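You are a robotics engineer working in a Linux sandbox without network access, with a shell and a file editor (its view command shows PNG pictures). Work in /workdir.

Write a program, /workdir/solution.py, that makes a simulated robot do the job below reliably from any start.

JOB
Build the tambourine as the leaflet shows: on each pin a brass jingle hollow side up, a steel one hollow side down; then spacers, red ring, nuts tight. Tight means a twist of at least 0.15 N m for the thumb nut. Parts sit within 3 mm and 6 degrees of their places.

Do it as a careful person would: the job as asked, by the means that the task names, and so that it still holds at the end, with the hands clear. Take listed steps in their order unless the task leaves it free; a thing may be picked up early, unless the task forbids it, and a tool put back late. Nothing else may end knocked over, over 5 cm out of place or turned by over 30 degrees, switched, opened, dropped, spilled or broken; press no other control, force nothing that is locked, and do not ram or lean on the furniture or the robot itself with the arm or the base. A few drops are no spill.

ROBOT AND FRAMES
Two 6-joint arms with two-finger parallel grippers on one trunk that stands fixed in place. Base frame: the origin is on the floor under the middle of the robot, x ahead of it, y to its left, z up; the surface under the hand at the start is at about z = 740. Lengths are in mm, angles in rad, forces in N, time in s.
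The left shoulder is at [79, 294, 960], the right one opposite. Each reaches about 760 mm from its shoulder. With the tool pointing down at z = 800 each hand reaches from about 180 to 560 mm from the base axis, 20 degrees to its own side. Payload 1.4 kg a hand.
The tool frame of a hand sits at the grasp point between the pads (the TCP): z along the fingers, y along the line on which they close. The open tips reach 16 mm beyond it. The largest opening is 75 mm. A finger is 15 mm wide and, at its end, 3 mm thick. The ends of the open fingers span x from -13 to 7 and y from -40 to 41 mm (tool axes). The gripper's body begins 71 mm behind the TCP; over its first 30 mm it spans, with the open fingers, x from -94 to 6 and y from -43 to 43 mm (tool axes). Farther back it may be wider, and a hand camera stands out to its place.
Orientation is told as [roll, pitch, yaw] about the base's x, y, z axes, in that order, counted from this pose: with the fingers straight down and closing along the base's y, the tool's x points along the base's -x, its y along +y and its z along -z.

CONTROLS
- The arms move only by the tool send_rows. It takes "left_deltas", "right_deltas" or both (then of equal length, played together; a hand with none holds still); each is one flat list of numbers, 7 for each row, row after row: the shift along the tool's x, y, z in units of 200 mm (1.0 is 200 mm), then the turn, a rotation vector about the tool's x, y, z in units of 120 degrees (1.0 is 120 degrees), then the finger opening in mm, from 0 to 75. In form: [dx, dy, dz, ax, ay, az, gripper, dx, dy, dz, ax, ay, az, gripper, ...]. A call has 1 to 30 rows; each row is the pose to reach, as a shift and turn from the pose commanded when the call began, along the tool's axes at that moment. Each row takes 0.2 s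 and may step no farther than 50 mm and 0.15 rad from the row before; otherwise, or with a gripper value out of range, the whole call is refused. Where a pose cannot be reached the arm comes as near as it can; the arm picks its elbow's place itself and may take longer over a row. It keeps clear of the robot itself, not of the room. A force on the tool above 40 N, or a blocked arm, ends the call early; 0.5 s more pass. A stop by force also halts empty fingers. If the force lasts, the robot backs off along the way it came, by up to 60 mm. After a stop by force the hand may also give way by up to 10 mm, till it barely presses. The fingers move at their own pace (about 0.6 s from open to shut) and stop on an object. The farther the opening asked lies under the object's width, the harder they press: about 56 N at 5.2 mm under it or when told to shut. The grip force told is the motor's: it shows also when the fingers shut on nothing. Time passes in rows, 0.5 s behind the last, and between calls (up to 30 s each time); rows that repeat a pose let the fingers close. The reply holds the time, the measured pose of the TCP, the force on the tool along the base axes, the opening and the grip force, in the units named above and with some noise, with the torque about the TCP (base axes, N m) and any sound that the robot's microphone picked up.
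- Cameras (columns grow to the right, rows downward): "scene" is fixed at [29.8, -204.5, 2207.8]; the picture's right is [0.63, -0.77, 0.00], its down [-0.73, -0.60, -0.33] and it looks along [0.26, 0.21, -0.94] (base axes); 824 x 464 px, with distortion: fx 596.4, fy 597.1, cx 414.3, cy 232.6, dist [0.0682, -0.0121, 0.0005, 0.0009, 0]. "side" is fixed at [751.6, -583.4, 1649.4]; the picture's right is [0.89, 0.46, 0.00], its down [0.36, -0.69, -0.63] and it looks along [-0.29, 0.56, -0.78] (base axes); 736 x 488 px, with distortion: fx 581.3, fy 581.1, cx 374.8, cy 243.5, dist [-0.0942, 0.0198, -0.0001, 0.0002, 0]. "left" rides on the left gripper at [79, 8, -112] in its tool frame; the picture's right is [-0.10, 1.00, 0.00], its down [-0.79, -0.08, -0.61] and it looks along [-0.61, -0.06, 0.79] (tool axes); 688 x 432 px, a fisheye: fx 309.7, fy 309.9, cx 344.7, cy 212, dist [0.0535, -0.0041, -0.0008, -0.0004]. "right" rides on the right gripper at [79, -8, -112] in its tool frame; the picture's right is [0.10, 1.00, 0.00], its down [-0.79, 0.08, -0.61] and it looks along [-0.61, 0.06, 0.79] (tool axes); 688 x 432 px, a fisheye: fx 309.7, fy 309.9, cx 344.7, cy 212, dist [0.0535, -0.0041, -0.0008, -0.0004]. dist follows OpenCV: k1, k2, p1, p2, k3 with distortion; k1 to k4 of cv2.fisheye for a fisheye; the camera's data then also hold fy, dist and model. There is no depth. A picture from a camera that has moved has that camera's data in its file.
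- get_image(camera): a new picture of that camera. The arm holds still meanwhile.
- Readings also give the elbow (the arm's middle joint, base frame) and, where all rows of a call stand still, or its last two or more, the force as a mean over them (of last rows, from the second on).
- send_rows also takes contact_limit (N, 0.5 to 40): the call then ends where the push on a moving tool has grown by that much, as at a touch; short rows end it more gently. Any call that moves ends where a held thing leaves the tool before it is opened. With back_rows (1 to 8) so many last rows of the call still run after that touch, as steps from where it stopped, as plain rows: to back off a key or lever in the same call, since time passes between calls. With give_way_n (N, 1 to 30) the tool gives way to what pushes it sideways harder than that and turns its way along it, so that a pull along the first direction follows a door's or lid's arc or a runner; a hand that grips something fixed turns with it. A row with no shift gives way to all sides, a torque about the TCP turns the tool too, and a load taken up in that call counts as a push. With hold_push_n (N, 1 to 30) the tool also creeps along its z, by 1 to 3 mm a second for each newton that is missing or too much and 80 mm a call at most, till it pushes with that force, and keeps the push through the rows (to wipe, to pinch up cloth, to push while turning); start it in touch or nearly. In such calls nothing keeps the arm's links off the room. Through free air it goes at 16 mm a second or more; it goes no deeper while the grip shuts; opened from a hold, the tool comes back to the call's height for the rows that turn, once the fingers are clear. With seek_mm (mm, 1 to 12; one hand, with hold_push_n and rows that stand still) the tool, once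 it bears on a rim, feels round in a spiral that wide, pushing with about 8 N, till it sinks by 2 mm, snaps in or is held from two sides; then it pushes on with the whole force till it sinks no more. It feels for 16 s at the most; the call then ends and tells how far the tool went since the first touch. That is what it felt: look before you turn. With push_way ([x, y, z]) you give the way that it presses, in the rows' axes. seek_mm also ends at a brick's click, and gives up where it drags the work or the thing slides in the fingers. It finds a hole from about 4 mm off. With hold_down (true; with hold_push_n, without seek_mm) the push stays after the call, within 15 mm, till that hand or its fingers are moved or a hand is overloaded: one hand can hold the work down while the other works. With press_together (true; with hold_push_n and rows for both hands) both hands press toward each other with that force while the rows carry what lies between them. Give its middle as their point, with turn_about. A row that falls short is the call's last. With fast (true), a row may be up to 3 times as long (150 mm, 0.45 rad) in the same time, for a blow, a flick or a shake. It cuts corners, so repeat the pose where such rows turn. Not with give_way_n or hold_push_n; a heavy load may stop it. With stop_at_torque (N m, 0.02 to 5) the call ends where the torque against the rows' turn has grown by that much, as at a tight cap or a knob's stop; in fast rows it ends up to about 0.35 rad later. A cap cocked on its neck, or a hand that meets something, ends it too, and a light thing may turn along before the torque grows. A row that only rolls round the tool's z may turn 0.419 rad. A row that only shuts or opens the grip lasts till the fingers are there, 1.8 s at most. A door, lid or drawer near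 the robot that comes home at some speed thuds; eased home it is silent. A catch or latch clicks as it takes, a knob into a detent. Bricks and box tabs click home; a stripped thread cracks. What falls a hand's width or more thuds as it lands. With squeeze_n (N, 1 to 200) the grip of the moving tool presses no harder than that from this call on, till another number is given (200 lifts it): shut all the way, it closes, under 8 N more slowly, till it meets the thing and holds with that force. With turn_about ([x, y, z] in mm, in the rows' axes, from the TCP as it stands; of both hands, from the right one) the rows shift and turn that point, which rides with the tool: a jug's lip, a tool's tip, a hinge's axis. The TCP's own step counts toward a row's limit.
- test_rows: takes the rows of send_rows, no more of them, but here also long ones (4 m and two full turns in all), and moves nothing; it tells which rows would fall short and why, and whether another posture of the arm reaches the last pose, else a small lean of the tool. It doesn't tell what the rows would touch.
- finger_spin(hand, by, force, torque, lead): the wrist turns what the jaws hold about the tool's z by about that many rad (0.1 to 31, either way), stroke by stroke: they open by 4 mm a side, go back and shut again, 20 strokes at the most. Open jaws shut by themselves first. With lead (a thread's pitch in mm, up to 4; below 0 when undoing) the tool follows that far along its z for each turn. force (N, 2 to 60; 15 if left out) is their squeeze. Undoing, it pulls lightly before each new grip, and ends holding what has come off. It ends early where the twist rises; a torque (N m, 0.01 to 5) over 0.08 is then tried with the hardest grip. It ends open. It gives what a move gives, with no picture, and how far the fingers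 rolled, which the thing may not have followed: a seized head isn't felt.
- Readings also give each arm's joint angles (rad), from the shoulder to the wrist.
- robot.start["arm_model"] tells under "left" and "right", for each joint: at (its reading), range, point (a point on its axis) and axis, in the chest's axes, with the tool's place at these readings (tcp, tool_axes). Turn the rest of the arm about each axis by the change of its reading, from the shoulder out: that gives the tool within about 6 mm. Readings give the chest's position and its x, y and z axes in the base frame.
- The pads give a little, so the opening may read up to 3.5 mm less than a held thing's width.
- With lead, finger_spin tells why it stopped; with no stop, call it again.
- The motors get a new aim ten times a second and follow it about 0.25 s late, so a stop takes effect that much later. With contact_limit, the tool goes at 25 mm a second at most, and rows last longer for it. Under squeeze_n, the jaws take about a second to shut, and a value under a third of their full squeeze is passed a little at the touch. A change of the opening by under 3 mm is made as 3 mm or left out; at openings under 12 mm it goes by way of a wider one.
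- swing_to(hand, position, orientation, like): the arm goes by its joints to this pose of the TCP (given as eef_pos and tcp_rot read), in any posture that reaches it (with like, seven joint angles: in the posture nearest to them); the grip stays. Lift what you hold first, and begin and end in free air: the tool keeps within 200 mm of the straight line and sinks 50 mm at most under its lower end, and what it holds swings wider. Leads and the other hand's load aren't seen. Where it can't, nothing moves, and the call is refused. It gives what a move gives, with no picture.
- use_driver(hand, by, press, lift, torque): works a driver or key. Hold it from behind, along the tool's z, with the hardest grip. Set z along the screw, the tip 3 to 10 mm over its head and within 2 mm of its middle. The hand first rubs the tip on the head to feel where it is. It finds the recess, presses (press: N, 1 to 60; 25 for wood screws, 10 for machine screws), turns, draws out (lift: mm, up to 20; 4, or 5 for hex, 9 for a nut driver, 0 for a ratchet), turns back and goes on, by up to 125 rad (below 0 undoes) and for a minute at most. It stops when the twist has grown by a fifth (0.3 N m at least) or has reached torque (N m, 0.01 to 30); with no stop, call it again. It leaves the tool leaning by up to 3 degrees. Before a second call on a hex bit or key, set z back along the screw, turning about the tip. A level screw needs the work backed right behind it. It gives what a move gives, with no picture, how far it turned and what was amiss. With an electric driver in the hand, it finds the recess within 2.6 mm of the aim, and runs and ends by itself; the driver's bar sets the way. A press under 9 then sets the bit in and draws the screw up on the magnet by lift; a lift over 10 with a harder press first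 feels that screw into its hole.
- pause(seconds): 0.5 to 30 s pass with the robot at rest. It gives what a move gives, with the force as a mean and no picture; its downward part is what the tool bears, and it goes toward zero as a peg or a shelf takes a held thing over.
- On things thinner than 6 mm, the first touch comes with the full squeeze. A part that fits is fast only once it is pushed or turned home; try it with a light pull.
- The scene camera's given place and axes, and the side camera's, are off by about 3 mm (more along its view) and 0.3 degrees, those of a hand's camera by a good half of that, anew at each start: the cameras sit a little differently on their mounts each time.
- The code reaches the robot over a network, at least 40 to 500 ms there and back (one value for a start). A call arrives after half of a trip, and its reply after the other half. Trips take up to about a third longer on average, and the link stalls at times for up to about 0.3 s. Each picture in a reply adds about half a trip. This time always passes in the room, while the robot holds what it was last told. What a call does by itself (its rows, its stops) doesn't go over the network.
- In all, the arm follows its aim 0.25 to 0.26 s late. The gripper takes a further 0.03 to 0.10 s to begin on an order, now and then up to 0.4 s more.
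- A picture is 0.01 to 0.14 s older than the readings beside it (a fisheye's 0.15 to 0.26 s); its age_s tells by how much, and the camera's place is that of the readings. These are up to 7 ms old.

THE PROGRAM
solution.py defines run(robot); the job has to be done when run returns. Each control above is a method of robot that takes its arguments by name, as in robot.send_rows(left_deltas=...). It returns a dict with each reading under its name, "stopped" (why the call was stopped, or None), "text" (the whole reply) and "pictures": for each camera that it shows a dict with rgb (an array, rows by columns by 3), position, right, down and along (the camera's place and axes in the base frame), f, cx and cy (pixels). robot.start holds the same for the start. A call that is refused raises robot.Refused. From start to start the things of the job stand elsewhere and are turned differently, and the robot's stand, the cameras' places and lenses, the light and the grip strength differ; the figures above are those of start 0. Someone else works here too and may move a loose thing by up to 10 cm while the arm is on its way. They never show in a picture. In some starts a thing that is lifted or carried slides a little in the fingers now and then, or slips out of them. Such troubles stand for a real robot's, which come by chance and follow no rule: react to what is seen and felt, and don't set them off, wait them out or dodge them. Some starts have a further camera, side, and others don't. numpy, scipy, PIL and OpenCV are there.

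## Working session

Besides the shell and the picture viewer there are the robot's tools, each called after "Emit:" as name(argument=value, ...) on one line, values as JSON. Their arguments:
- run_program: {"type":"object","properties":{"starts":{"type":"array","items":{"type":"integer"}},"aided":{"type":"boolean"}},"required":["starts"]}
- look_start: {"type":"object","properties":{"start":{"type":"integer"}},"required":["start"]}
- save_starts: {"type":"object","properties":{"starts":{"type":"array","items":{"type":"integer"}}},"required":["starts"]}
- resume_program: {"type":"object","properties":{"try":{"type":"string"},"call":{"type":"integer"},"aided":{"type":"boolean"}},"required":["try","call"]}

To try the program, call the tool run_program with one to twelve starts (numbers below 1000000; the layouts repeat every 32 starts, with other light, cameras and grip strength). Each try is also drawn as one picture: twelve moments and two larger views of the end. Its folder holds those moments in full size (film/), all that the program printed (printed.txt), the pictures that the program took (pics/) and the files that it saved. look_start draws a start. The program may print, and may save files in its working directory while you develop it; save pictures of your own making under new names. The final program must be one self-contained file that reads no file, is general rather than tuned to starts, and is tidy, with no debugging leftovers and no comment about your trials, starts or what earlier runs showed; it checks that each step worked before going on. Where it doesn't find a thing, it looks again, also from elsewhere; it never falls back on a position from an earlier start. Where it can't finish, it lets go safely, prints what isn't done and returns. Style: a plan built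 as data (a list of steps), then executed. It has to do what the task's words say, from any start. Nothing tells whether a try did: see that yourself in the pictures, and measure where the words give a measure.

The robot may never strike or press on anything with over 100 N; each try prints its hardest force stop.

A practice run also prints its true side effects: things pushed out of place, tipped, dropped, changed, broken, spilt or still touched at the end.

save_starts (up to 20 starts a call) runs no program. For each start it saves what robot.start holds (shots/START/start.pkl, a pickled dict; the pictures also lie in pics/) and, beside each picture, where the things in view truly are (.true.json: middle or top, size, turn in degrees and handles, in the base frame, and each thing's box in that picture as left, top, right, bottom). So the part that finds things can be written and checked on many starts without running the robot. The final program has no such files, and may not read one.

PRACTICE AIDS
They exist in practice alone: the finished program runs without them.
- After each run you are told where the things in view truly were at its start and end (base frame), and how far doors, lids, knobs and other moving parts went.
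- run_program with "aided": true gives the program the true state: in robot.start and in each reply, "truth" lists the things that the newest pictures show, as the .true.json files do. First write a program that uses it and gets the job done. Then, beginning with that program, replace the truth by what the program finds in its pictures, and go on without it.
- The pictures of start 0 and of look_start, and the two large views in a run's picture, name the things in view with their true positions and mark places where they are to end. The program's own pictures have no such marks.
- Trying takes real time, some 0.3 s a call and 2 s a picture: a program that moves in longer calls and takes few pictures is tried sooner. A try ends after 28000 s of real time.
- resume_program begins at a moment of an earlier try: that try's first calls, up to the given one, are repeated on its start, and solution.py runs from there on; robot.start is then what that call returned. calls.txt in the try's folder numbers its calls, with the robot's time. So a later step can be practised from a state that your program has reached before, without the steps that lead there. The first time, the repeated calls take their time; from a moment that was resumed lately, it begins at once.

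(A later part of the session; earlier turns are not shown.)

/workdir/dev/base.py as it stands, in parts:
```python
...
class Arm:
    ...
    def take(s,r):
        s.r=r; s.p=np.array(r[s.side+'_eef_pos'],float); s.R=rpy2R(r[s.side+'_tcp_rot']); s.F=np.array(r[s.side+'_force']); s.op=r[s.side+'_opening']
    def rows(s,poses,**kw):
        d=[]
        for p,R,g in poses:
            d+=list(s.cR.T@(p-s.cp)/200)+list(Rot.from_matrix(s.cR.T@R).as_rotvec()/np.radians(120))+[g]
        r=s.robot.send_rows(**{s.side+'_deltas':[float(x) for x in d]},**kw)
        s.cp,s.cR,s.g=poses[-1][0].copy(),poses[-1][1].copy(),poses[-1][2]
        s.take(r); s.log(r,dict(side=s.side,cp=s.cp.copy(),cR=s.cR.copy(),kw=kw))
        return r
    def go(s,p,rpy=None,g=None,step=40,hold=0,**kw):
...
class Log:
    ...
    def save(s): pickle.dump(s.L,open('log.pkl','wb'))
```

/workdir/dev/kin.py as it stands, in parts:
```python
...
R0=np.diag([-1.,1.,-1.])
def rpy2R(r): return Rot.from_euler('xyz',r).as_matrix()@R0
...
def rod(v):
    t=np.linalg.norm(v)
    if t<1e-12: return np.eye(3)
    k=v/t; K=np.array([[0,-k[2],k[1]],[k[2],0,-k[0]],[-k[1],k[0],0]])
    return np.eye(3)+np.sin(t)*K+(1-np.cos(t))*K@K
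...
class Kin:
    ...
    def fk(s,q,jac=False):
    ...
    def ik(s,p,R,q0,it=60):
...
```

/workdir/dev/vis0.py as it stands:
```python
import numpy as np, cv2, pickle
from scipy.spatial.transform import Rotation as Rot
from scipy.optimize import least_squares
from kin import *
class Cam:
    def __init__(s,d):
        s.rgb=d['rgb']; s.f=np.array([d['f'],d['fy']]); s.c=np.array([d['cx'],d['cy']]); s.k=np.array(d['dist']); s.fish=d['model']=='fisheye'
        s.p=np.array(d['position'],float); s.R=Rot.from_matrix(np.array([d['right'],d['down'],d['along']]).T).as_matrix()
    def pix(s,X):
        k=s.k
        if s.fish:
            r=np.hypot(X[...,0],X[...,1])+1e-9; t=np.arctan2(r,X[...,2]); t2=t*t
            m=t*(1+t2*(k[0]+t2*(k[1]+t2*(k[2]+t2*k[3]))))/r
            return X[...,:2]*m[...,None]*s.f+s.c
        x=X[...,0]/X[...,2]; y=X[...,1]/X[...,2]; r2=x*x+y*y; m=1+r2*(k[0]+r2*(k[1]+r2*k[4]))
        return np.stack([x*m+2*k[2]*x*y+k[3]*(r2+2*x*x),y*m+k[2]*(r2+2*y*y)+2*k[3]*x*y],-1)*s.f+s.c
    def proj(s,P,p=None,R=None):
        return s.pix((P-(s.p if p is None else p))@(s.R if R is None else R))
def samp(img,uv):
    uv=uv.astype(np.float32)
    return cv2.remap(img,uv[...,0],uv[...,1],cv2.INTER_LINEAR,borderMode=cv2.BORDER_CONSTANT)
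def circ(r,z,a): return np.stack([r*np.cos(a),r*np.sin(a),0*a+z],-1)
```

View /workdir/dev/c1.png

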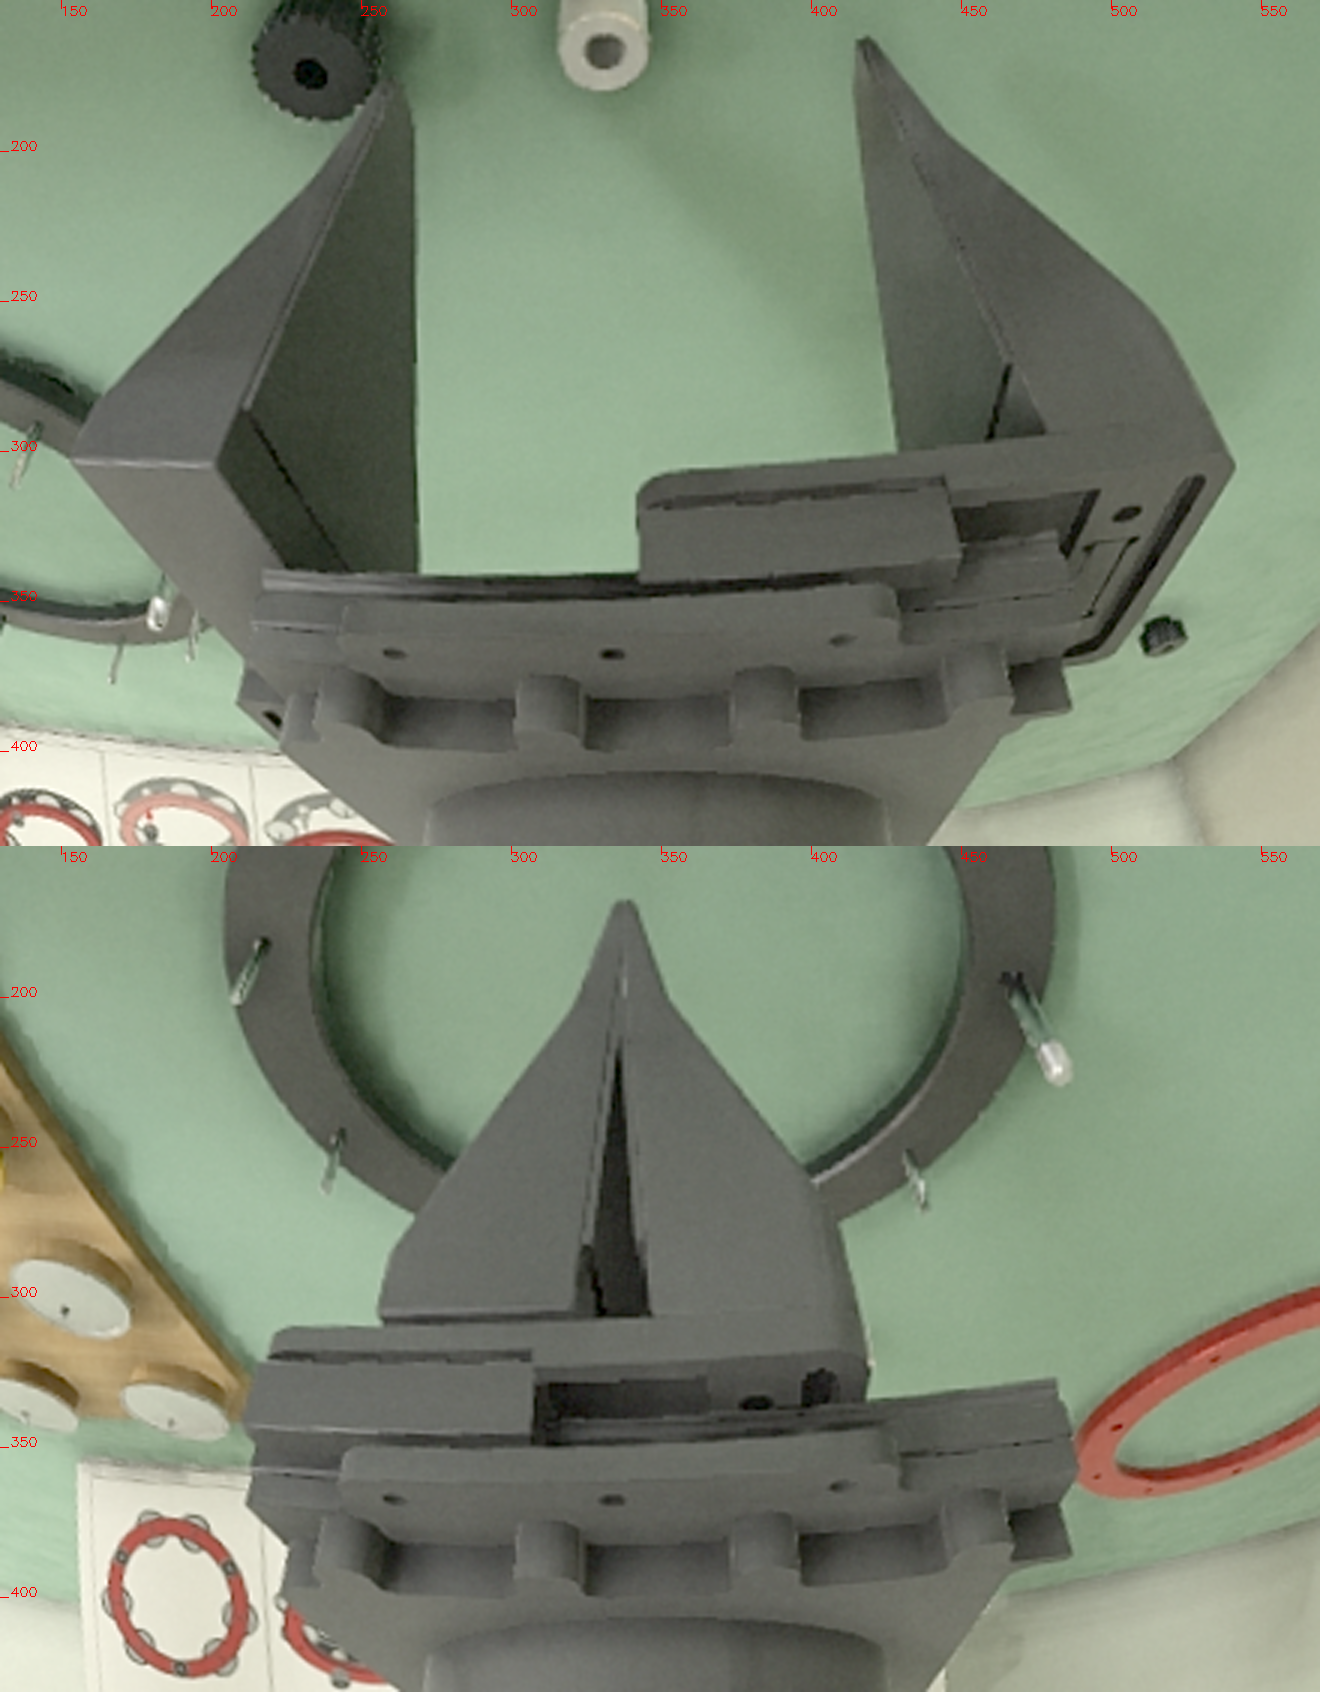

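```bash
cd /workdir; python3 - <<'E'
import sys; sys.path.insert(0,'dev')
from vis0 import *
np.set_printoptions(precision=2,suppress=True,linewidth=200)
L=pickle.load(open('runs/003_start0/log.pkl','rb'))
P=[r for r in L if 'pic' in r['extra']]
# camera in tool frame
for i in (0,3,7,10,12):
    r=P[i]; s=r['extra']['pic']; c=Cam(r['pictures'][s]); k=[j for j,x in enumerate(L) if x is r][0]; rr=L[k-1]
    R=rpy2R(rr[s+'_tcp_rot']); p=np.array(rr[s+'_eef_pos'])
    print(s,R.T@(c.p-p),np.round((R.T@c.R).T,4).tolist(), r['taken'])
    if i==7: c7=c; cp=R.T@(c.p-p); cR=R.T@c.R
def ray(c,uv):
    m=(np.array(uv,float)-c.c)/c.f; td=np.linalg.norm(m); t=td
    for _ in range(8): t=td/(1+t*t*(c.k[0]+t*t*(c.k[1]+t*t*(c.k[2]+t*t*c.k[3]))))
    return np.r_[m/td*np.sin(t),np.cos(t)]
def onY(uv,y):
    d=cR@ray(c7,uv); return cp+d*(y-cp[1])/d[1]
for uv in [(259,177),(264,181),(267.5,191),(268,260),(269,340),(256,186),(235,235),(212,285),(202,304),(245,337)]: print(uv,onY(uv,-37.5))
for uv in [(417,162),(414.5,165),(414.5,178),(421,240),(429,299),(421,170),(434,201),(467,269),(459,296)]: print(uv,onY(uv,37.5))
def tri(a,b,dy):
    d1=cR@ray(c7,a); d2=cR@ray(c7,b); A=np.array([d1,-d2]).T; t=np.linalg.lstsq(A,np.array([0,-dy,0.]),rcond=None)[0]; return cp+d1*t[0], (cp+d1*t[0])-(cp+d2*t[1]-[0,dy,0])
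print(tri((153,303),(256,306),37.5)); print(tri((202,304),(321,304),37.5)); print(tri((164,281),(260,286),37.5)); print(tri((515,254),(408,270),-37.5)); print(tri((541,305),(420,323),-37.5));print(tri((445,193),(353,201),-37.5));print(tri((418,162),(339.5,168),-37.5)); print(tri((343,313),(221,313),-37.5))
E
```

```text
left [  79.01    7.33 -111.82] [[-0.0966, 0.9953, -0.0022], [-0.7868, -0.0777, -0.6123], [-0.6096, -0.0574, 0.7907]] 
left [  79.21    7.58 -111.83] [[-0.098, 0.9952, -0.002], [-0.7869, -0.0787, -0.612], [-0.6092, -0.0584, 0.7909]] 
left [  79.41    7.72 -111.59] [[-0.0973, 0.9952, -0.0025], [-0.7861, -0.0784, -0.6131], [-0.6104, -0.0577, 0.79]] 
right [  79.54   -8.57 -112.22] [[0.097, 0.9953, -0.0008], [-0.7867, 0.0762, -0.6126], [-0.6097, 0.0601, 0.7904]] 
right [  79.48   -8.53 -112.27] [[0.0982, 0.9952, -0.0007], [-0.7875, 0.0773, -0.6115], [-0.6085, 0.0606, 0.7912]] 
(259, 177) [ 12.25 -37.5    6.09]
(264, 181) [  7.   -37.5   10.98]
(267.5, 191) [  0.65 -37.5   11.86]
(268, 260) [-20.15 -37.5  -14.43]
(269, 340) [-40.15 -37.5  -44.94]
(256, 186) [ 11.68 -37.5   -0.49]
(235, 235) [ 12.57 -37.5  -33.35]
(212, 285) [ 14.8  -37.5  -57.81]
(202, 304) [ 16.24 -37.5  -65.78]
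(245, 337) [-15.41 -37.5  -57.62]
(417, 162) [ 1.63 37.5  25.86]
(414.5, 165) [-3.54 37.5  31.94]
(414.5, 178) [-11.06  37.5   30.83]
(421, 240) [-34.39  37.5    6.32]
(429, 299) [-48.42  37.5  -21.93]
(421, 170) [ 2.59 37.5  16.09]
(434, 201) [  3.35  37.5  -10.5 ]
(467, 269) [  9.48  37.5  -53.32]
(459, 296) [ -4.62  37.5  -52.79]
(array([  7.92, -62.76, -59.92]), array([0.25, 0.  , 0.35]))
(array([  8.04, -43.38, -59.82]), array([0.31, 0.01, 0.44]))
(array([  6.41, -64.04, -48.95]), array([1.29, 0.12, 1.64]))
(array([  4.84,  58.23, -45.51]), array([ 0.94, -0.06,  1.1 ]))
(array([  4.14,  58.8 , -66.46]), array([ 0.07, -0.  ,  0.11]))
(array([  7.3 ,  41.72, -10.95]), array([ 0.29, -0.  ,  0.21]))
(array([ 6.86, 35.97, 16.56]), array([-0.03, -0.  , -0.02]))
(array([  4.96,   0.08, -61.84]), array([-0.4 , -0.01, -0.61]))
```

```bash
cd /workdir; cat > dev/fit0.py <<'E'
from vis0 import *
POLY=np.array([(259,175),(268,188),(269,340),(342,340),(343,310),(429,299),(413,178),(415,160),(420,160),(447,193),(517,254),(543,305),(502,368),(487,386),(445,432),(250,432),(208,385),(152,303),(163,281),(237,208)])
def grip_mask(side):
    m=np.zeros((432,688),np.uint8); P=POLY.copy()
    cv2.fillPoly(m,[P],1); P[:,0]=680-P[:,0]; 
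    if side=='right': m[:]=0; cv2.fillPoly(m,[P],1); cv2.rectangle(m,(250,300),(430,432),1,-1)
    m=cv2.dilate(m,np.ones((23,23),np.uint8))
    yy,xx=np.mgrid[:432,:688]; m[np.hypot(xx-344,yy-212)>335]=1
    m[:3]=1;m[-3:]=1;m[:,:3]=1;m[:,-3:]=1
    return (1-m).astype(np.float32)
G=dict(ro=98.,ri=76.,rp=87.,bev=0.5,bias=0.)
def prep(c,side):
    I=c.rgb.astype(np.float32); c.I=I; c.ok=grip_mask(side)
    B=cv2.GaussianBlur(I,(0,0),1.0); c.gn=(B[...,1]-np.maximum(B[...,0],B[...,2]))/(B.sum(2)/3+8)
    c.lum=I@np.array([.2,.6,.2],np.float32); c.B=B
def edges(c,P,T,sgn,R,t,L):
    W=P@R.T+t; u=c.proj(W); d=c.proj(W+0.5*T@R.T)-u; d/=np.linalg.norm(d,axis=1)[:,None]
    n=np.stack([d[:,1],-d[:,0]],1); out=c.proj(W+0.5*sgn@R.T)-u; n*=np.sign((n*out).sum(1))[:,None]
    s=np.arange(-L-4,L+4.01,0.5); uv=u[:,None]+n[:,None]*s[None,:,None]
    F=sum(samp(c.lum,uv+d[:,None]*k) for k in (-1,0,1))/3; g=samp(c.gn,uv); ok=samp(c.ok,uv)
    x=np.arange(-6,7)*.5; ker=(x*np.exp(-x*x/2)).astype(np.float32); ker/=ker[ker>0].sum()
    E=cv2.filter2D(F,-1,ker[None]); gi=np.roll(g,6,1); go=np.roll(g,-6,1); Fi=np.roll(F,6,1); Fo=np.roll(F,-6,1)
    V=(go>0.1)&(gi<0.6*go)&(Fi<0.75*Fo)&(np.roll(ok,6,1)>.99)&(np.roll(ok,-6,1)>.99)
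    S=(E*V); S[:,:8]=0; S[:,-8:]=0
    k=S.argmax(1); i=np.arange(len(k)); k=np.clip(k,1,len(s)-2); a,b,e=E[i,k-1],E[i,k],E[i,k+1]
    good=(S[i,k]>6)&(b>=a)&(b>=e); off=s[k]+0.25*(a-e)/np.minimum(a-2*b+e,-1e-6)
    return u+n*off[:,None],n,good
def ring_samples(c,R,t,g,all_=False,N=180,fix=None):
    a=np.arange(N)*2*np.pi/N; e=circ(1,0,a); T=np.stack([-e[:,1],e[:,0],0*a],1); cam=(c.p-t)@R
    Ps=[];top=[]
    for r,sg in ((g['ro'],1),(g['ri'],-1)):
        P=e*r+[0,0,10]; v=cam-P; h=-(v*e).sum(1)*sg; ang=np.arctan2(h,v[:,2])
        tp=ang>0; P=P-g['bev']*((sg*e)*(1-np.cos(ang))[:,None]+np.array([0,0,1])*(1-np.sin(ang))[:,None])*tp[:,None]
        P[~tp,2]=0; Ps.append(P); top.append(ang>0.03)
    return np.vstack(Ps),np.vstack([T,T]),np.vstack([e,-e]),np.r_[top[0],top[1]]
def pose(x,R,t): return rod(x[:3]/100)@R,t+x[3:6]
def pins(c,R,t,g,L):
    out=[]
    for k in range(9):
        a=k*2*np.pi/9; stud=k%3==0; r=3 if stud else 1.5; z=np.linspace(37,45,9) if stud else np.linspace(13,30,18)
        P=circ(g['rp'],0,np.array([a]))+z[:,None]*[0,0,1]; W=P@R.T+t; u=c.proj(W)
        side=np.cross(R[:,2],W-c.p); side/=np.linalg.norm(side,axis=1)[:,None]
        if np.linalg.norm(u[0]-u[-1])<0.5*(z[-1]-z[0])*0.6: continue
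        s=np.arange(-L-5,L+5.01,0.125); uv=c.proj(W[:,None]+side[:,None]*s[None,:,None]); ok=samp(c.ok,uv).min(1)>.99
        if ok.sum()<7: continue
        F=samp(c.I,uv[ok]); x=np.arange(-8,9)*.125; ker=(x*np.exp(-x*x/2/.3**2)).astype(np.float32)
        E=np.sqrt(np.linalg.norm(cv2.filter2D(F,-1,ker[None]),axis=2)).mean(0); m=int(round(r/.125))
        S=np.roll(E,m)+np.roll(E,-m)-0.7*(np.roll(E,m+8)+np.roll(E,-m-8)); S[np.abs(s)>L]=-9; j=S.argmax(); mid=len(z)//2
        um=c.proj(W[mid]+side[mid]*s[j]); n=c.proj(W[mid]+side[mid]*(s[j]+1))-um; d=u[-1]-u[0]; d/=np.linalg.norm(d); n=np.array([d[1],-d[0]])
        out.append((k,P[mid],um,n,S[j]))
    return out
def fit_ring(c,R,t,g=G):
    for it,L in enumerate((22,14,8,4,2,2,2)):
        P,T,O,top=ring_samples(c,R,t,g); u,n,good=edges(c,P,T,O,R,t,L)
        w=good*(1 if it<3 else top); idx=np.nonzero(w)[0]
        if len(idx)<40: return None
        pn=pins(c,R,t,g,4 if it==4 else 1.5) if it>=4 else []
        PP=np.vstack([P[idx]]+[p[1] for p in pn]); uu=np.vstack([u[idx]]+[p[2] for p in pn]); nn=np.vstack([n[idx]]+[p[3] for p in pn]); b=np.r_[np.ones(len(idx)),np.zeros(len(pn))]
        def res(x):
            R2,t2=pose(x,R,t); return np.r_[((c.proj(PP@R2.T+t2)-uu)*nn).sum(1)+g['bias']*b,x*np.array([1,1,1,.3,.3,.3])*(1 if it<2 else .02)]
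        sol=least_squares(res,np.zeros(6),loss='cauchy',f_scale=max(.3,L/5)); R,t=pose(sol.x,R,t)
    r=res(sol.x)
    return dict(R=R,t=t,idx=idx,u=u[idx],n=n[idx],pn=pn,res=r[:len(idx)],pres=r[len(idx):-6])
E
cat > dev/t1.py <<'E'
import sys; sys.path.insert(0,'dev')
from fit0 import *
np.set_printoptions(precision=2,suppress=True,linewidth=200)
D=[];ims=[]
for s in (0,8,23):
    L=pickle.load(open(f'runs/005_start{s}/log.pkl','rb')); T,am=pickle.load(open(f'runs/005_start{s}/truth.pkl','rb'))
    ring=[t for t in T if t['name']=='pin ring'][0]
    for i,r in enumerate(L):
        side=r['extra'].get('pic')
        if side not in('left','right'): continue
        c=Cam(r['pictures'][side]); prep(c,side); R=rod(np.array([0,0,np.radians(ring['yaw']+float(sys.argv[1]))])); t=np.array([*ring['centre'][:2],740.])
        f=fit_ring(c,R,t)
        if f is None or len(f['idx'])<80: continue
        f.update(c=c,s=s,side=side,rd=L[i-1],R0=R,t0=t); D.append(f)
        if len(D)%6==1: print(s,side,len(f['idx']),np.median(abs(f['res'])).round(2),f['t']-t,np.degrees(Rot.from_matrix(f['R']@R.T).as_rotvec()),f['pres'])
        if len(D)%22==2:
            im=cv2.resize(c.rgb[:260,130:560,::-1],None,fx=2,fy=2,interpolation=cv2.INTER_CUBIC)
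            for u in f['u']: cv2.circle(im,tuple(int(x*2+1) for x in u),1,(0,0,255),-1)
            for k in range(9):
                for z in (10,47 if k%3==0 else 33): cv2.circle(im,tuple(int(x*2+1) for x in c.proj(circ(87,z,np.array(k*2*np.pi/9))@f['R'].T+f['t'])),2,(255,0,255) if k%3 else (0,255,255),-1)
            ims.append(im)
cv2.imwrite('dev/m1.png',np.vstack([np.hstack(ims[:2]),np.hstack(ims[2:4])]))
for f in D:
    for k in ('I','B','gn','lum','ok','rgb'): delattr(f['c'],k)
pickle.dump(D,open('dev/D.pkl','wb')); print(len(D))
E
time python3 dev/t1.py 0
```

```text
0 left 134 0.15 [-3.44 -2.94 -4.59] [-1.08  2.19  0.29] [-2.13  0.12 -0.76 -0.   -0.27 -2.79 -2.91 -0.36]
0 left 109 0.22 [-7.26  0.14 -2.52] [-0.37  2.83  1.22] [ 2.23  0.07  0.15 -0.05 -0.06  1.03]
0 left 124 0.17 [-12.37   2.62  -2.95] [-0.2   4.24 -1.78] [ 1.83  1.06 -0.65  0.01 -2.21  1.03  0.49]
0 right 111 0.09 [2.8  3.88 3.15] [-0.17  0.02  0.75] [ 1.43  0.51 -1.83 -0.74 -2.88 -2.05]
0 right 109 0.08 [ 4.15 -7.73  1.23] [-0.55 -0.19  0.71] [ 1.33  0.21 -0.3   0.8  -2.01 -1.69 -0.13]
0 right 145 0.08 [-15.19  -7.89  -2.01] [-0.42  0.18 -1.41] [-0.12 -1.48  0.84 -0.38 -1.02  0.19 -0.32 -0.35]
8 left 93 0.06 [  5.65 -12.63   3.68] [ 0.12 -2.05 -0.65] [ 1.77 -1.38  0.49  2.06 -1.46]
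8 right 115 0.09 [2.18 7.93 8.45] [ 0.39 -1.58  0.43] [ 1.1  -0.12  0.05 -0.78  0.03]
8 right 130 0.08 [ 4.66 10.31  9.12] [  0.85  -1.59 -15.5 ] [ 0.31  1.23 -1.52  1.38 -0.4  -0.11]
8 right 105 0.04 [ 3.08 -2.17 -6.54] [-1.08 -1.21 -4.04] [-0.24  0.51 -0.27  0.05  0.07 -0.26]
23 left 137 0.07 [-2.01 -6.78  6.45] [ -2.2   -0.21 -11.52] [ 0.99 -0.73  2.17 -1.39 -0.39  0.95  1.69]
23 left 136 0.08 [-4.58 -6.14  3.88] [-2.02  0.52  0.04] [-2.06  1.63 -1.67 -1.74 -1.41  0.11  1.28]
23 right 140 0.09 [-1.97  6.01  8.39] [  2.5    0.29 -12.21] [-0.1   1.4   2.39  0.15 -1.48  0.03]
23 right 122 0.08 [-0.98  1.83  7.81] [ 2.06  0.26 -9.4 ] [0.79 1.11 1.66 0.29 1.71 0.26]
23 right 97 0.09 [ 4.45 -0.9   8.16] [ 1.49 -0.28  0.77] [-1.09  1.42 -0.26 -0.41 -0.47]
88
real	0m11.447s
user	0m10.001s
sys	0m1.448s
```

View /workdir/dev/m1.png

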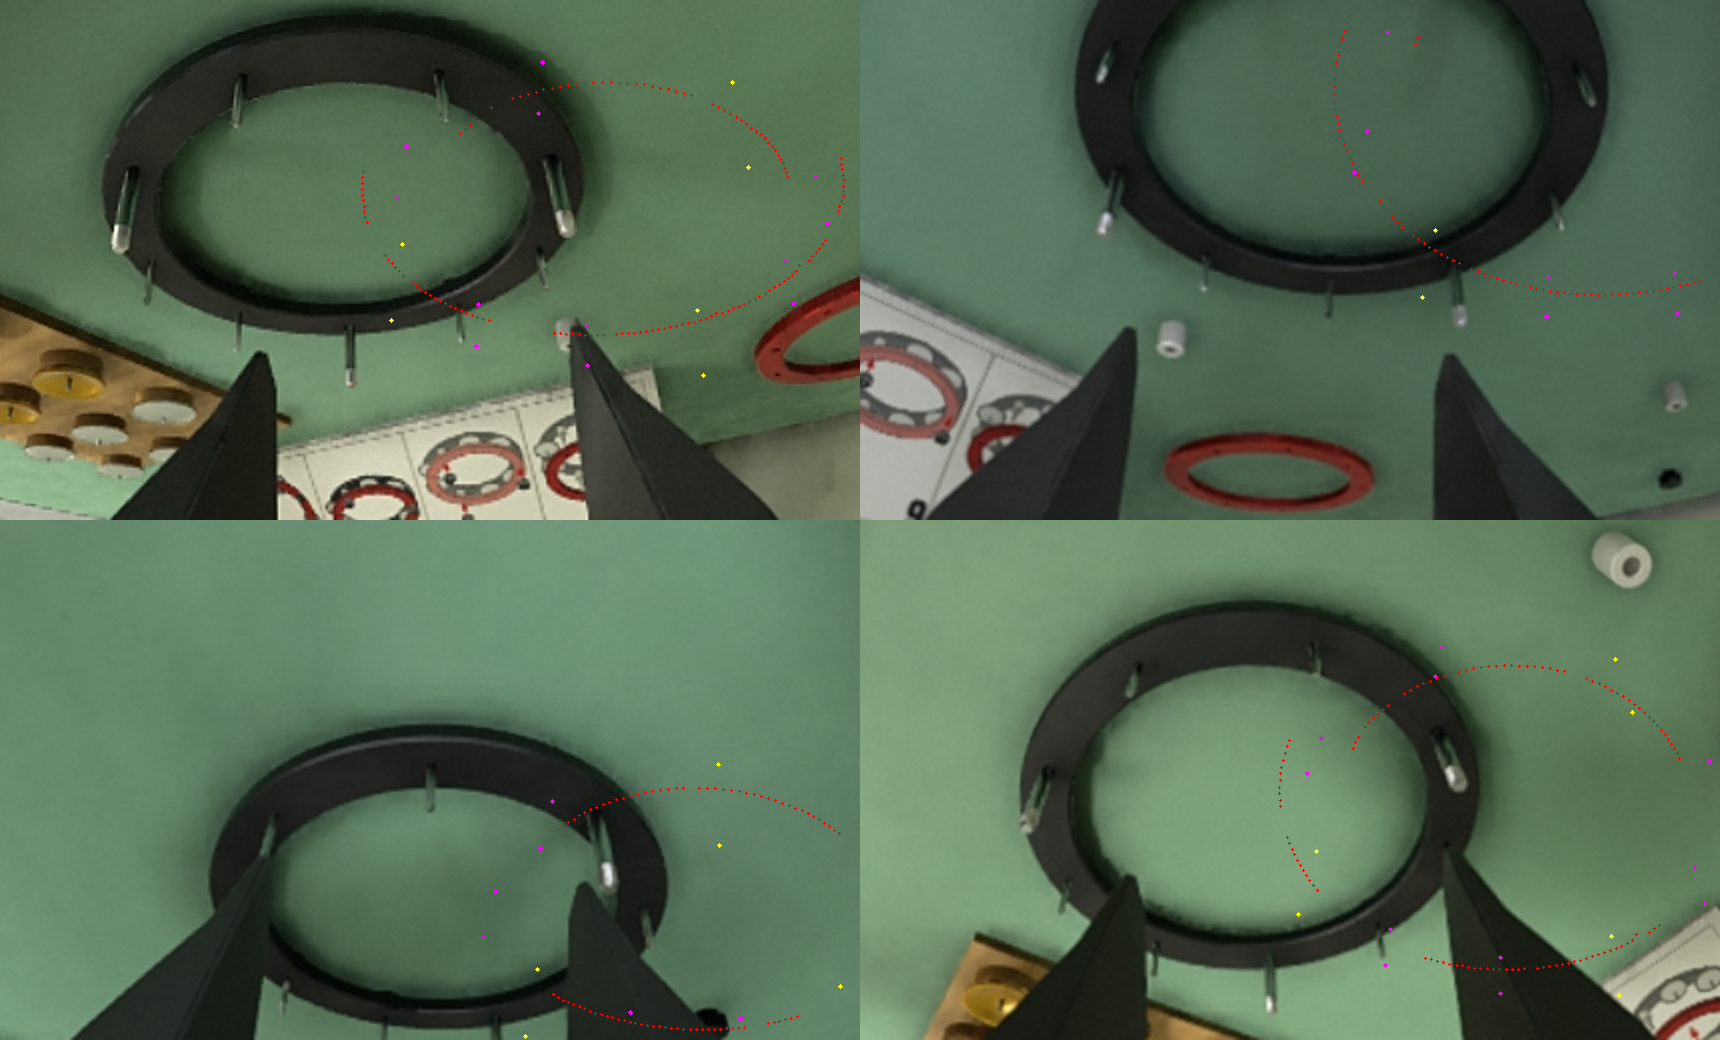

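```bash
cd /workdir; sed -i 's/for u in f\[.u.\]: cv2/for u in f["u"]-[130,0]: cv2/; s/@f\[.R.\].T+f\[.t.\])),2/@f["R"].T+f["t"])-[130,0]),2/' dev/t1.py; sed -i 's/float(sys.argv\[1\]))/float(sys.argv[1]))/' dev/t1.py; python3 dev/t1.py 90
```

```text
0 left 131 0.12 [-3.61 -3.05 -4.51] [-0.97  2.11 -0.94] [0.52 0.03 0.13 0.1  0.65 0.41 0.39]
0 left 109 0.24 [-6.79 -0.14 -2.72] [-0.06  3.03  0.9 ] [ 0.24 -0.87  0.05  0.    1.37  1.28]
0 left 127 0.15 [-12.43   2.58  -2.99] [-0.08  4.16 -0.01] [ 1.26 -0.26 -0.16 -0.09  0.51  0.79  1.01]
0 right 111 0.08 [2.78 3.81 3.14] [-0.12  0.02  4.13] [ 0.08 -0.1  -1.43  0.31  0.03  0.15]
0 right 108 0.08 [ 4.19 -7.58  1.28] [-0.67 -0.14  3.66] [-0.05 -0.33  0.17  0.11  0.82]
0 right 146 0.1 [-15.19  -7.8   -2.05] [-0.39  0.21  3.91] [ 0.3   2.17  2.85  0.6  -0.28 -0.55 -1.76 -0.94]
8 left 92 0.07 [  5.48 -12.23   3.79] [-0.08 -2.05 -2.44] [ 0.07  0.7   0.1   0.17 -0.24 -0.79]
8 right 138 0.06 [ 1.7  12.98 14.12] [ 1.7 -2.2 -1.2] [-0.33  1.39  0.39 -0.45 -0.04 -0.18  0.07]
8 right 136 0.07 [ 2.13  6.84 11.46] [ 1.06 -1.77 -1.85] [-0.1   1.21  0.5  -0.18 -0.05  0.24  0.02]
8 right 90 0.08 [10.81 -1.68  0.55] [-0.88 -1.81 -0.92] [ 0.71  0.24 -0.15  0.01  0.  ]
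23 left 112 0.07 [-4.19 -7.1   4.79] [-2.01  0.28  0.21] [ 0.04 -0.05 -0.08  0.21 -0.1  -0.41  0.15]
23 left 83 0.06 [-3.26 -6.1   4.18] [-1.83  0.69  0.53] [ 0.01  0.    0.   -0.18  0.18]
23 right 113 0.07 [-5.77  8.7   5.29] [ 1.98  0.22 -2.4 ] [-0.43 -0.19  0.04 -2.09 -0.2   0.54]
23 right 97 0.12 [-4.54 -0.8   6.66] [ 0.54  0.15 -2.11] [0.18 0.94 0.36 1.56]
23 right 142 0.09 [10.96 -1.21  6.06] [ 1.09 -0.36 -2.57] [-0.27 -0.02  0.1  -0.67  0.49 -0.21 -0.1 ]
90
```

View /workdir/dev/m1.png

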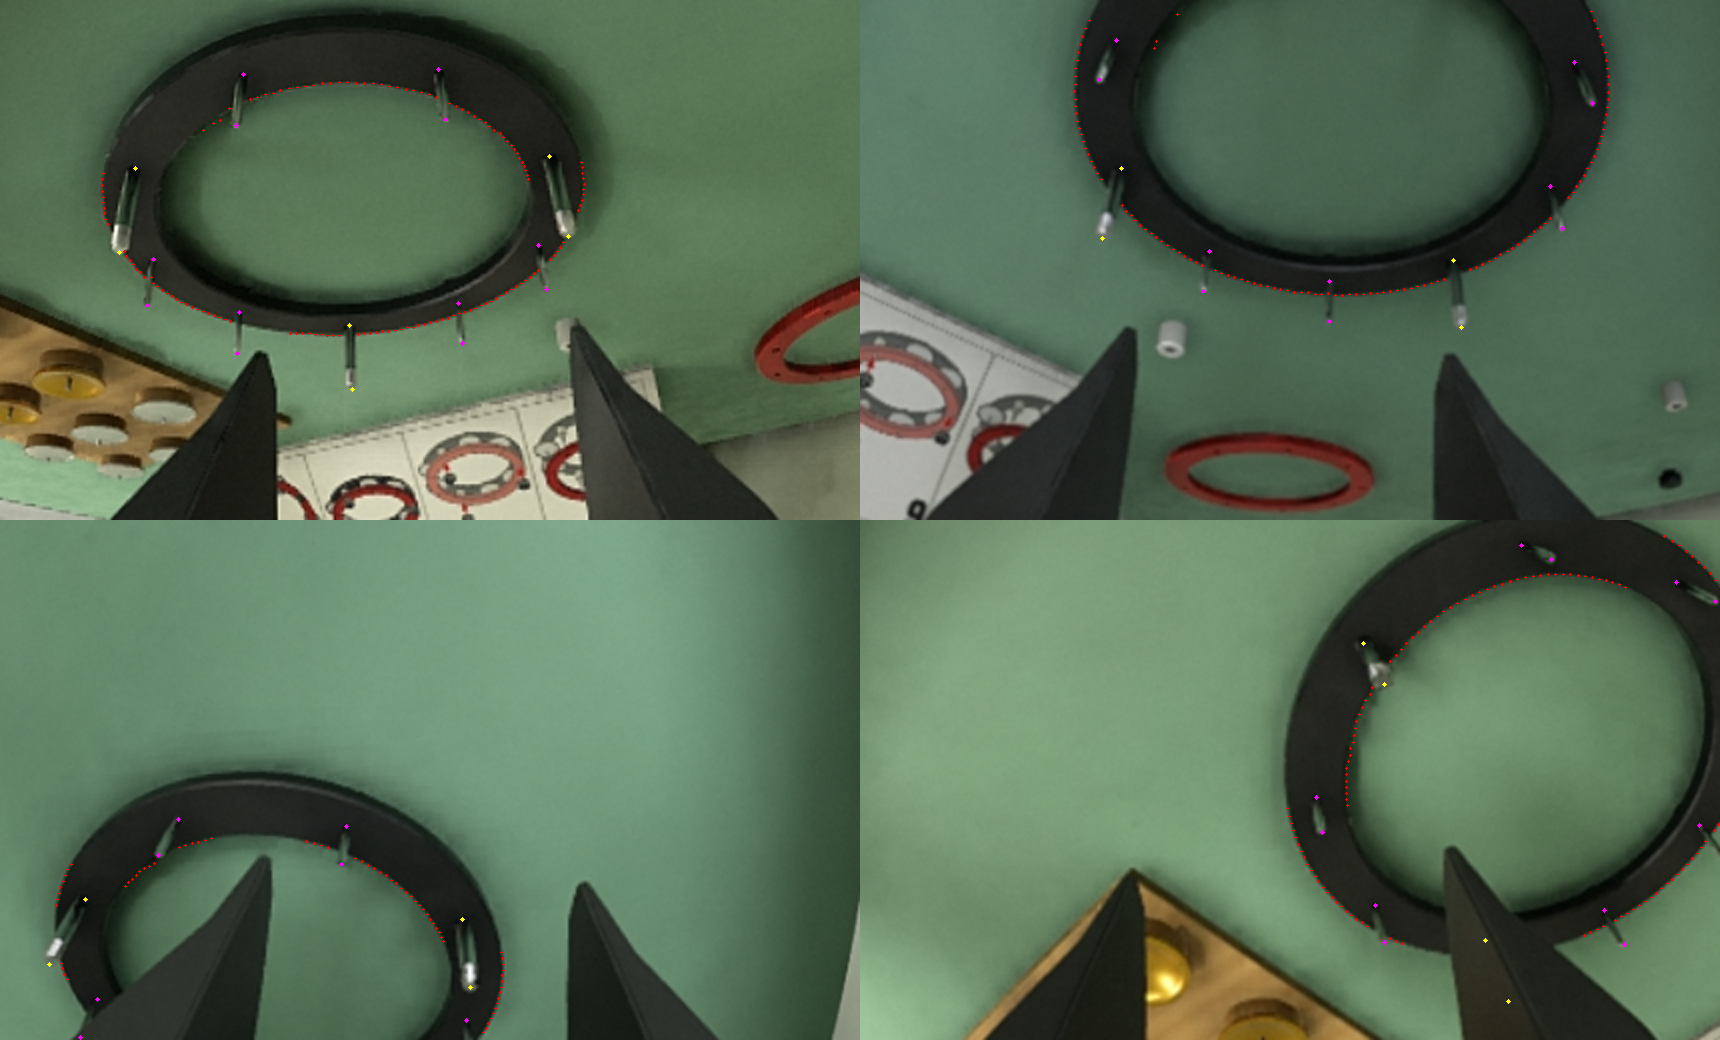

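```bash
cd /workdir; cat > dev/t2.py <<'E'
import sys; sys.path.insert(0,'dev')
from fit0 import *
from scipy.sparse import lil_matrix
np.set_printoptions(precision=2,suppress=True,linewidth=200)
D=pickle.load(open('dev/D.pkl','rb'))
# geometry: alternate
def resid(f,g,x):
    c=f['c']; R,t=pose(x,f['R'],f['t']); P,T,O,top=ring_samples(c,f['R'],f['t'],g)
    r=((c.proj(P[f['idx']]@R.T+t)-f['u'])*f['n']).sum(1)+g['bias']
    rp=[((c.proj((p[1]*[g['rp']/87,g['rp']/87,1])@R.T+t)-p[2])@p[3]) for p in f['pn']]
    return np.r_[r,rp]
def cost(g,DD):
    out=[]
    for f in DD:
        x=f.get('x',np.zeros(6))
        for _ in range(3):
            r=resid(f,g,x); Jm=np.array([(resid(f,g,x+1e-3*e)-r)/1e-3 for e in np.eye(6)]).T; w=1/np.sqrt(1+(r/.25)**2)
            x=x-np.linalg.lstsq(Jm*w[:,None],r*w,rcond=None)[0]
        f['x']=x; r=resid(f,g,x); out.append(np.sign(r)*.25*np.sqrt(np.log1p((r/.25)**2)))
    return np.concatenate(out)
for s in (0,8,23):
  for side in ('left','right'):
    DD=[f for f in D if f['s']==s and f['side']==side]
    mk=lambda v:dict(ro=98.,ri=v[0],rp=v[1],bev=v[2],bias=v[3])
    sol=least_squares(lambda v:cost(mk(v),DD),[76,87,.5,0.],diff_step=1e-3,x_scale=1,max_nfev=8)
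    print(s,side,len(DD),sol.x,np.sqrt(np.mean(sol.fun**2)))
E
time python3 dev/t2.py
```

```text
0 left 15 [75.87 87.26  0.49  0.  ] 0.19769063220746907
0 right 19 [76.   87.    0.51 -0.  ] 0.17509317995373438
8 left 8 [76.05 87.15  0.5   0.  ] 0.14113869980002672
8 right 17 [76.11 87.15  0.5   0.  ] 0.13521558369616338
23 left 11 [75.95 87.17  0.5   0.  ] 0.12811153761341065
23 right 20 [76.16 87.11  0.51 -0.  ] 0.1572000604246367
real	0m17.639s
user	0m17.592s
sys	0m0.084s
```

```bash
cd /workdir; cat > dev/t3.py <<'E'
import sys; sys.path.insert(0,'dev')
from fit0 import *
np.set_printoptions(precision=2,suppress=True,linewidth=200)
D=pickle.load(open('dev/D.pkl','rb'))
def mount(side):
    y=1 if side=='left' else -1
    al=np.array([-0.6095,-0.0592*y,0.7906]); ri=np.array([-0.0975*y,0.9952,0]); ri-=al*(ri@al); ri/=np.linalg.norm(ri); al/=np.linalg.norm(al)
    return np.array([79.3,8.*y,-112]),np.array([ri,np.cross(al,ri),al]).T
def frames(K,q):
    R=np.eye(3); t=np.zeros(3); A=[];P=[]
    for i in range(6):
        A.append(R@K.ax[i]); P.append(R@K.pt[i]+t)
        Ri=rod(K.ax[i]*(q[i]-K.at[i])); t=t+R@(K.pt[i]-Ri@K.pt[i]); R=R@Ri
    return np.array(A),np.array(P),R@K.tcp+t,R@K.R
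def grav(K,q):
    A,P,p,R=frames(K,q)
    C=[((P[1]+P[2])/2,1.4,1),((P[2]+P[3])/2,1.0,2),((P[3]+P[4])/2,.47,3),((P[4]+P[5])/2,.4,4),(p+R@[-40,0,-100],.7,5)]
    return np.array([sum(m*A[j]@np.cross(c-P[j],[0,0,-9.81e-3]) for c,m,l in C if l>=j) for j in range(6)])
for s in (0,8,23):
  _,am=pickle.load(open(f'runs/005_start{s}/truth.pkl','rb'))
  for side in ('left','right'):
    K=Kin(am[side]); mp,mR=mount(side); DD=[f for f in D if f['s']==s and f['side']==side and len(f['pn'])>=4]
    for f in DD:
        c=f['c']; R=c.R@mR.T; p=c.p-R@mp; f['q'],e=K.ik(p,R,np.array(f['rd'][side+'_joint angles'])[J]); f['g']=grav(K,f['q'])
        f['qc'],_=K.ik(f['rd']['extra']['cp'],f['rd']['extra']['cR'],f['q']); f['sg']=np.tanh((f['qc']-f['q']-[0,-.002,0,0,0,0])/.003)
        def resid(x,f=f):
            c=f['c']; R,t=pose(x,f['R'],f['t']); P,T,O,top=ring_samples(c,f['R'],f['t'],G)
            return np.r_[((c.proj(P[f['idx']]@R.T+t)-f['u'])*f['n']).sum(1),[((c.proj(p[1]@R.T+t)-p[2])@p[3]) for p in f['pn']]]
        r=resid(np.zeros(6)); w=1/np.sqrt(1+(r/.3)**2); Jm=np.array([(resid(1e-3*e)-r)/1e-3 for e in np.eye(6)]).T*w[:,None]
        f['H']=Jm.T@Jm/(.4**2)
    def err(v,f,mode):
        q=f['q']+v[:6]/1000+(v[15:21]*f['g']/1000 if mode>0 else 0)+(v[21:27]*f['sg']/1000 if mode>1 else 0)+(v[27:33]*np.tanh(f['g']/.05)/1000 if mode>2 else 0)
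        p,R=K.fk(q); cp=p+R@(mp+v[6:9]); cR=R@rod(v[9:12]/1000)@mR; c=f['c']
        Rw=rod(np.array([0,0,v[14]/1000]))@f['R0']; tw=f['t0']+[v[12],v[13],0]
        Rp=c.R@cR.T@Rw; tp=c.p+c.R@cR.T@(tw-cp)
        return np.r_[Rot.from_matrix(Rp@f['R'].T).as_rotvec()*100,tp-f['t']]
    pri=np.r_[[30]*6,[2]*3,[3]*3,.3,.3,6,[10]*6,[10]*6,[10]*6]
    for mode in (0,1,2):
        def fun(v):
            out=[v/pri]
            for f in DD:
                Cv=np.linalg.inv(f['H'])+np.diag([.1,.1,.1,.3,.3,.3])**2; out.append(np.linalg.cholesky(np.linalg.inv(Cv)).T@err(v,f,mode))
            return np.concatenate(out)
        sol=least_squares(fun,np.zeros(33),loss='soft_l1',f_scale=2); v=sol.x; E=np.array([err(v,f,mode) for f in DD])
        print(s,side,len(DD),mode,'rms rot(deg)',np.sqrt((E[:,:3]**2).mean(0))*.573,'t',np.sqrt((E[:,3:]**2).mean(0)),'cost',round(sol.cost))
        if mode==2: print('   off',v[:6],'mnt',v[6:12],'flex',v[15:21],'bl',v[21:27])
print(DD[0]['g'],DD[5]['g'],np.sqrt(np.diag(np.linalg.inv(DD[0]['H']))))
E
time python3 dev/t3.py
```

```text
0 left 15 0 rms rot(deg) [0.34 0.87 0.74] t [3.66 2.25 1.18] cost 681
0 left 15 1 rms rot(deg) [0.33 0.71 0.73] t [3.15 2.34 1.31] cost 599
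0 left 15 2 rms rot(deg) [0.24 0.51 0.41] t [1.91 1.42 0.85] cost 321
   off [ 11.49 -33.98  43.02 -51.07  25.54  10.17] mnt [  0.59   0.07  -1.08 -10.46  -2.62  -0.12] flex [-0.    1.62 -2.82  3.61 19.69 -0.02] bl [ -2.84  -3.3   -4.54 -13.57  -3.74  -9.19]
0 right 19 0 rms rot(deg) [0.53 0.61 2.77] t [2.52 2.15 1.32] cost 1035
0 right 19 1 rms rot(deg) [0.45 0.42 2.82] t [1.98 2.22 1.28] cost 952
0 right 19 2 rms rot(deg) [0.27 0.32 2.77] t [1.51 1.53 1.22] cost 660
   off [  4.51 -56.88  57.92 -62.47  18.96  65.36] mnt [ 0.05  3.65  1.03 -4.37  3.56 -0.31] flex [-0.    3.85 -5.03 29.29  2.78  0.08] bl [-3.06 -2.51  0.81 -4.49 -6.08 -6.02]
8 left 8 0 rms rot(deg) [0.43 0.53 4.39] t [2.19 1.4  0.95] cost 370
8 left 8 1 rms rot(deg) [0.34 0.43 4.38] t [2.49 1.35 0.79] cost 343
8 left 8 2 rms rot(deg) [0.26 0.19 4.22] t [0.73 0.42 0.29] cost 195
   off [-16.48  12.47 -40.3    5.15 -16.17  29.68] mnt [-0.38  0.95 -2.92 -3.82  3.95 -0.53] flex [-0.   -0.1   6.69 15.1   6.53 -0.03] bl [-3.06 -0.74  0.25 -7.51 -3.73 -5.28]
8 right 16 0 rms rot(deg) [0.66 0.5  4.54] t [2.08 4.43 2.14] cost 929
8 right 16 1 rms rot(deg) [0.6  0.49 4.53] t [1.92 4.38 2.17] cost 877
8 right 16 2 rms rot(deg) [0.48 0.35 4.55] t [1.09 4.03 2.4 ] cost 670
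   off [-16.2  -49.7   52.69  -0.14 -38.66 -20.51] mnt [ 1.64  4.44 -2.   14.02 -9.44 -1.05] flex [-0.    4.87 -3.83 21.76  3.72  0.26] bl [-3.3  -4.24  0.18 -3.45 -3.39 -2.44]
23 left 11 0 rms rot(deg) [0.14 0.27 2.95] t [1.05 1.36 0.73] cost 296
23 left 11 1 rms rot(deg) [0.12 0.21 2.95] t [1.04 1.32 0.74] cost 286
23 left 11 2 rms rot(deg) [0.11 0.17 2.96] t [0.57 1.01 0.54] cost 231
   off [ -1.13  12.36 -44.83   4.4   27.81 -14.92] mnt [-2.29 -1.81 -0.73 -0.61  0.14  0.57] flex [-0.    0.19  8.22 -0.34  5.83  0.01] bl [-2.24 -0.45  0.44 -2.89 -2.73 -0.4 ]
23 right 20 0 rms rot(deg) [0.41 0.46 4.58] t [1.52 1.42 1.01] cost 887
23 right 20 1 rms rot(deg) [0.37 0.42 4.57] t [1.31 1.19 0.91] cost 839
23 right 20 2 rms rot(deg) [0.37 0.37 4.64] t [0.96 1.07 0.89] cost 758
   off [  8.08 -38.44  14.58   7.5    6.2  -47.26] mnt [ 0.99  3.74  4.77  7.62 -1.26 -1.16] flex [ 0.    1.97  2.82  4.31  8.88 -0.04] bl [-2.03 -0.92 -0.22 -3.65 -2.33 -2.37]
[ 0.    7.93  5.17  0.69 -0.03 -0.  ] [ 0.   10.25  5.53  0.8   0.07  0.  ] [0.21 0.2  0.25 0.18 0.23 0.21]
real	0m38.788s
user	0m38.585s
sys	0m0.075s
```

```bash
cd /workdir; sed -i "s/        print(s.side,'cmd'.*/        pass/" dev/base.py; cat > dev/e4.py <<'E'
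def run(robot):
    log=Log()
    T=robot.start['truth']
    ring=np.array([t for t in T if t['name']=='pin ring'][0]['centre'])
    pickle.dump((T,robot.start['arm_model']),open('truth.pkl','wb'))
    arms={s:Arm(robot,s,log) for s in ('left','right')}
    for s,y in (('left',1),('right',-1)): arms[s].go([250,y*450,950],[0,0,0])
    s='left'; A=arms[s]; K=Kin(robot.start['arm_model'][s]); sh=np.array([60,300])
    yaw=np.arctan2(ring[1]-sh[1],ring[0]-sh[0]); p=np.array([ring[0]+10*np.cos(yaw),ring[1]+10*np.sin(yaw),860]); rp=[0,-0.25,yaw]
    A.go([330,200,900],[0,0,0]); A.go(p,rp)
    r=robot.swing_to(hand=s,position=list(p),orientation=rp); A.take(r)
    q0,e=K.ik(p,rpy2R(rp),np.array(r[s+'_joint angles'])[J])
    for j in range(6):
        amp=25 if j==0 else 60
        for a in (1,0.5,0,-.25,-.5,-.75,-1,-.5,0,.25,.5,.75,1,0):
            q=q0.copy(); q[j]+=a*amp/1000
            A.rows([(*K.fk(q),75.)]*3)
            r=robot.get_image(camera=s); log(r,dict(pic=s,j=j,a=a*amp))
    # settling
    for k in range(2):
        A.go(p+[0,0,40]); A.go(p)
        for i in range(3):
            r=robot.get_image(camera=s); log(r,dict(pic=s,j=9,a=i)); r=robot.pause(seconds=0.5); log(r,dict(A.r and {}))
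    # side view of the right hand's fingers
    A.go([380,200,900],[0,0,0]); B=arms['right']; B.go([400,-100,930],[0,0,0]); B.go([400,0,930],[0,0,0],g=0,hold=3)
    A.go([380,170,960],[0,-0.4,-1.5],hold=2); r=robot.get_image(camera=s); log(r,dict(pic=s,j=10,a=0))
    B.go([400,0,930],[0,0,0],g=75,hold=3); r=robot.get_image(camera=s); log(r,dict(pic=s,j=10,a=0))
    log.save()
E
cat dev/base.py dev/kin.py dev/e4.py > solution.py
```

```text
(no output)
```

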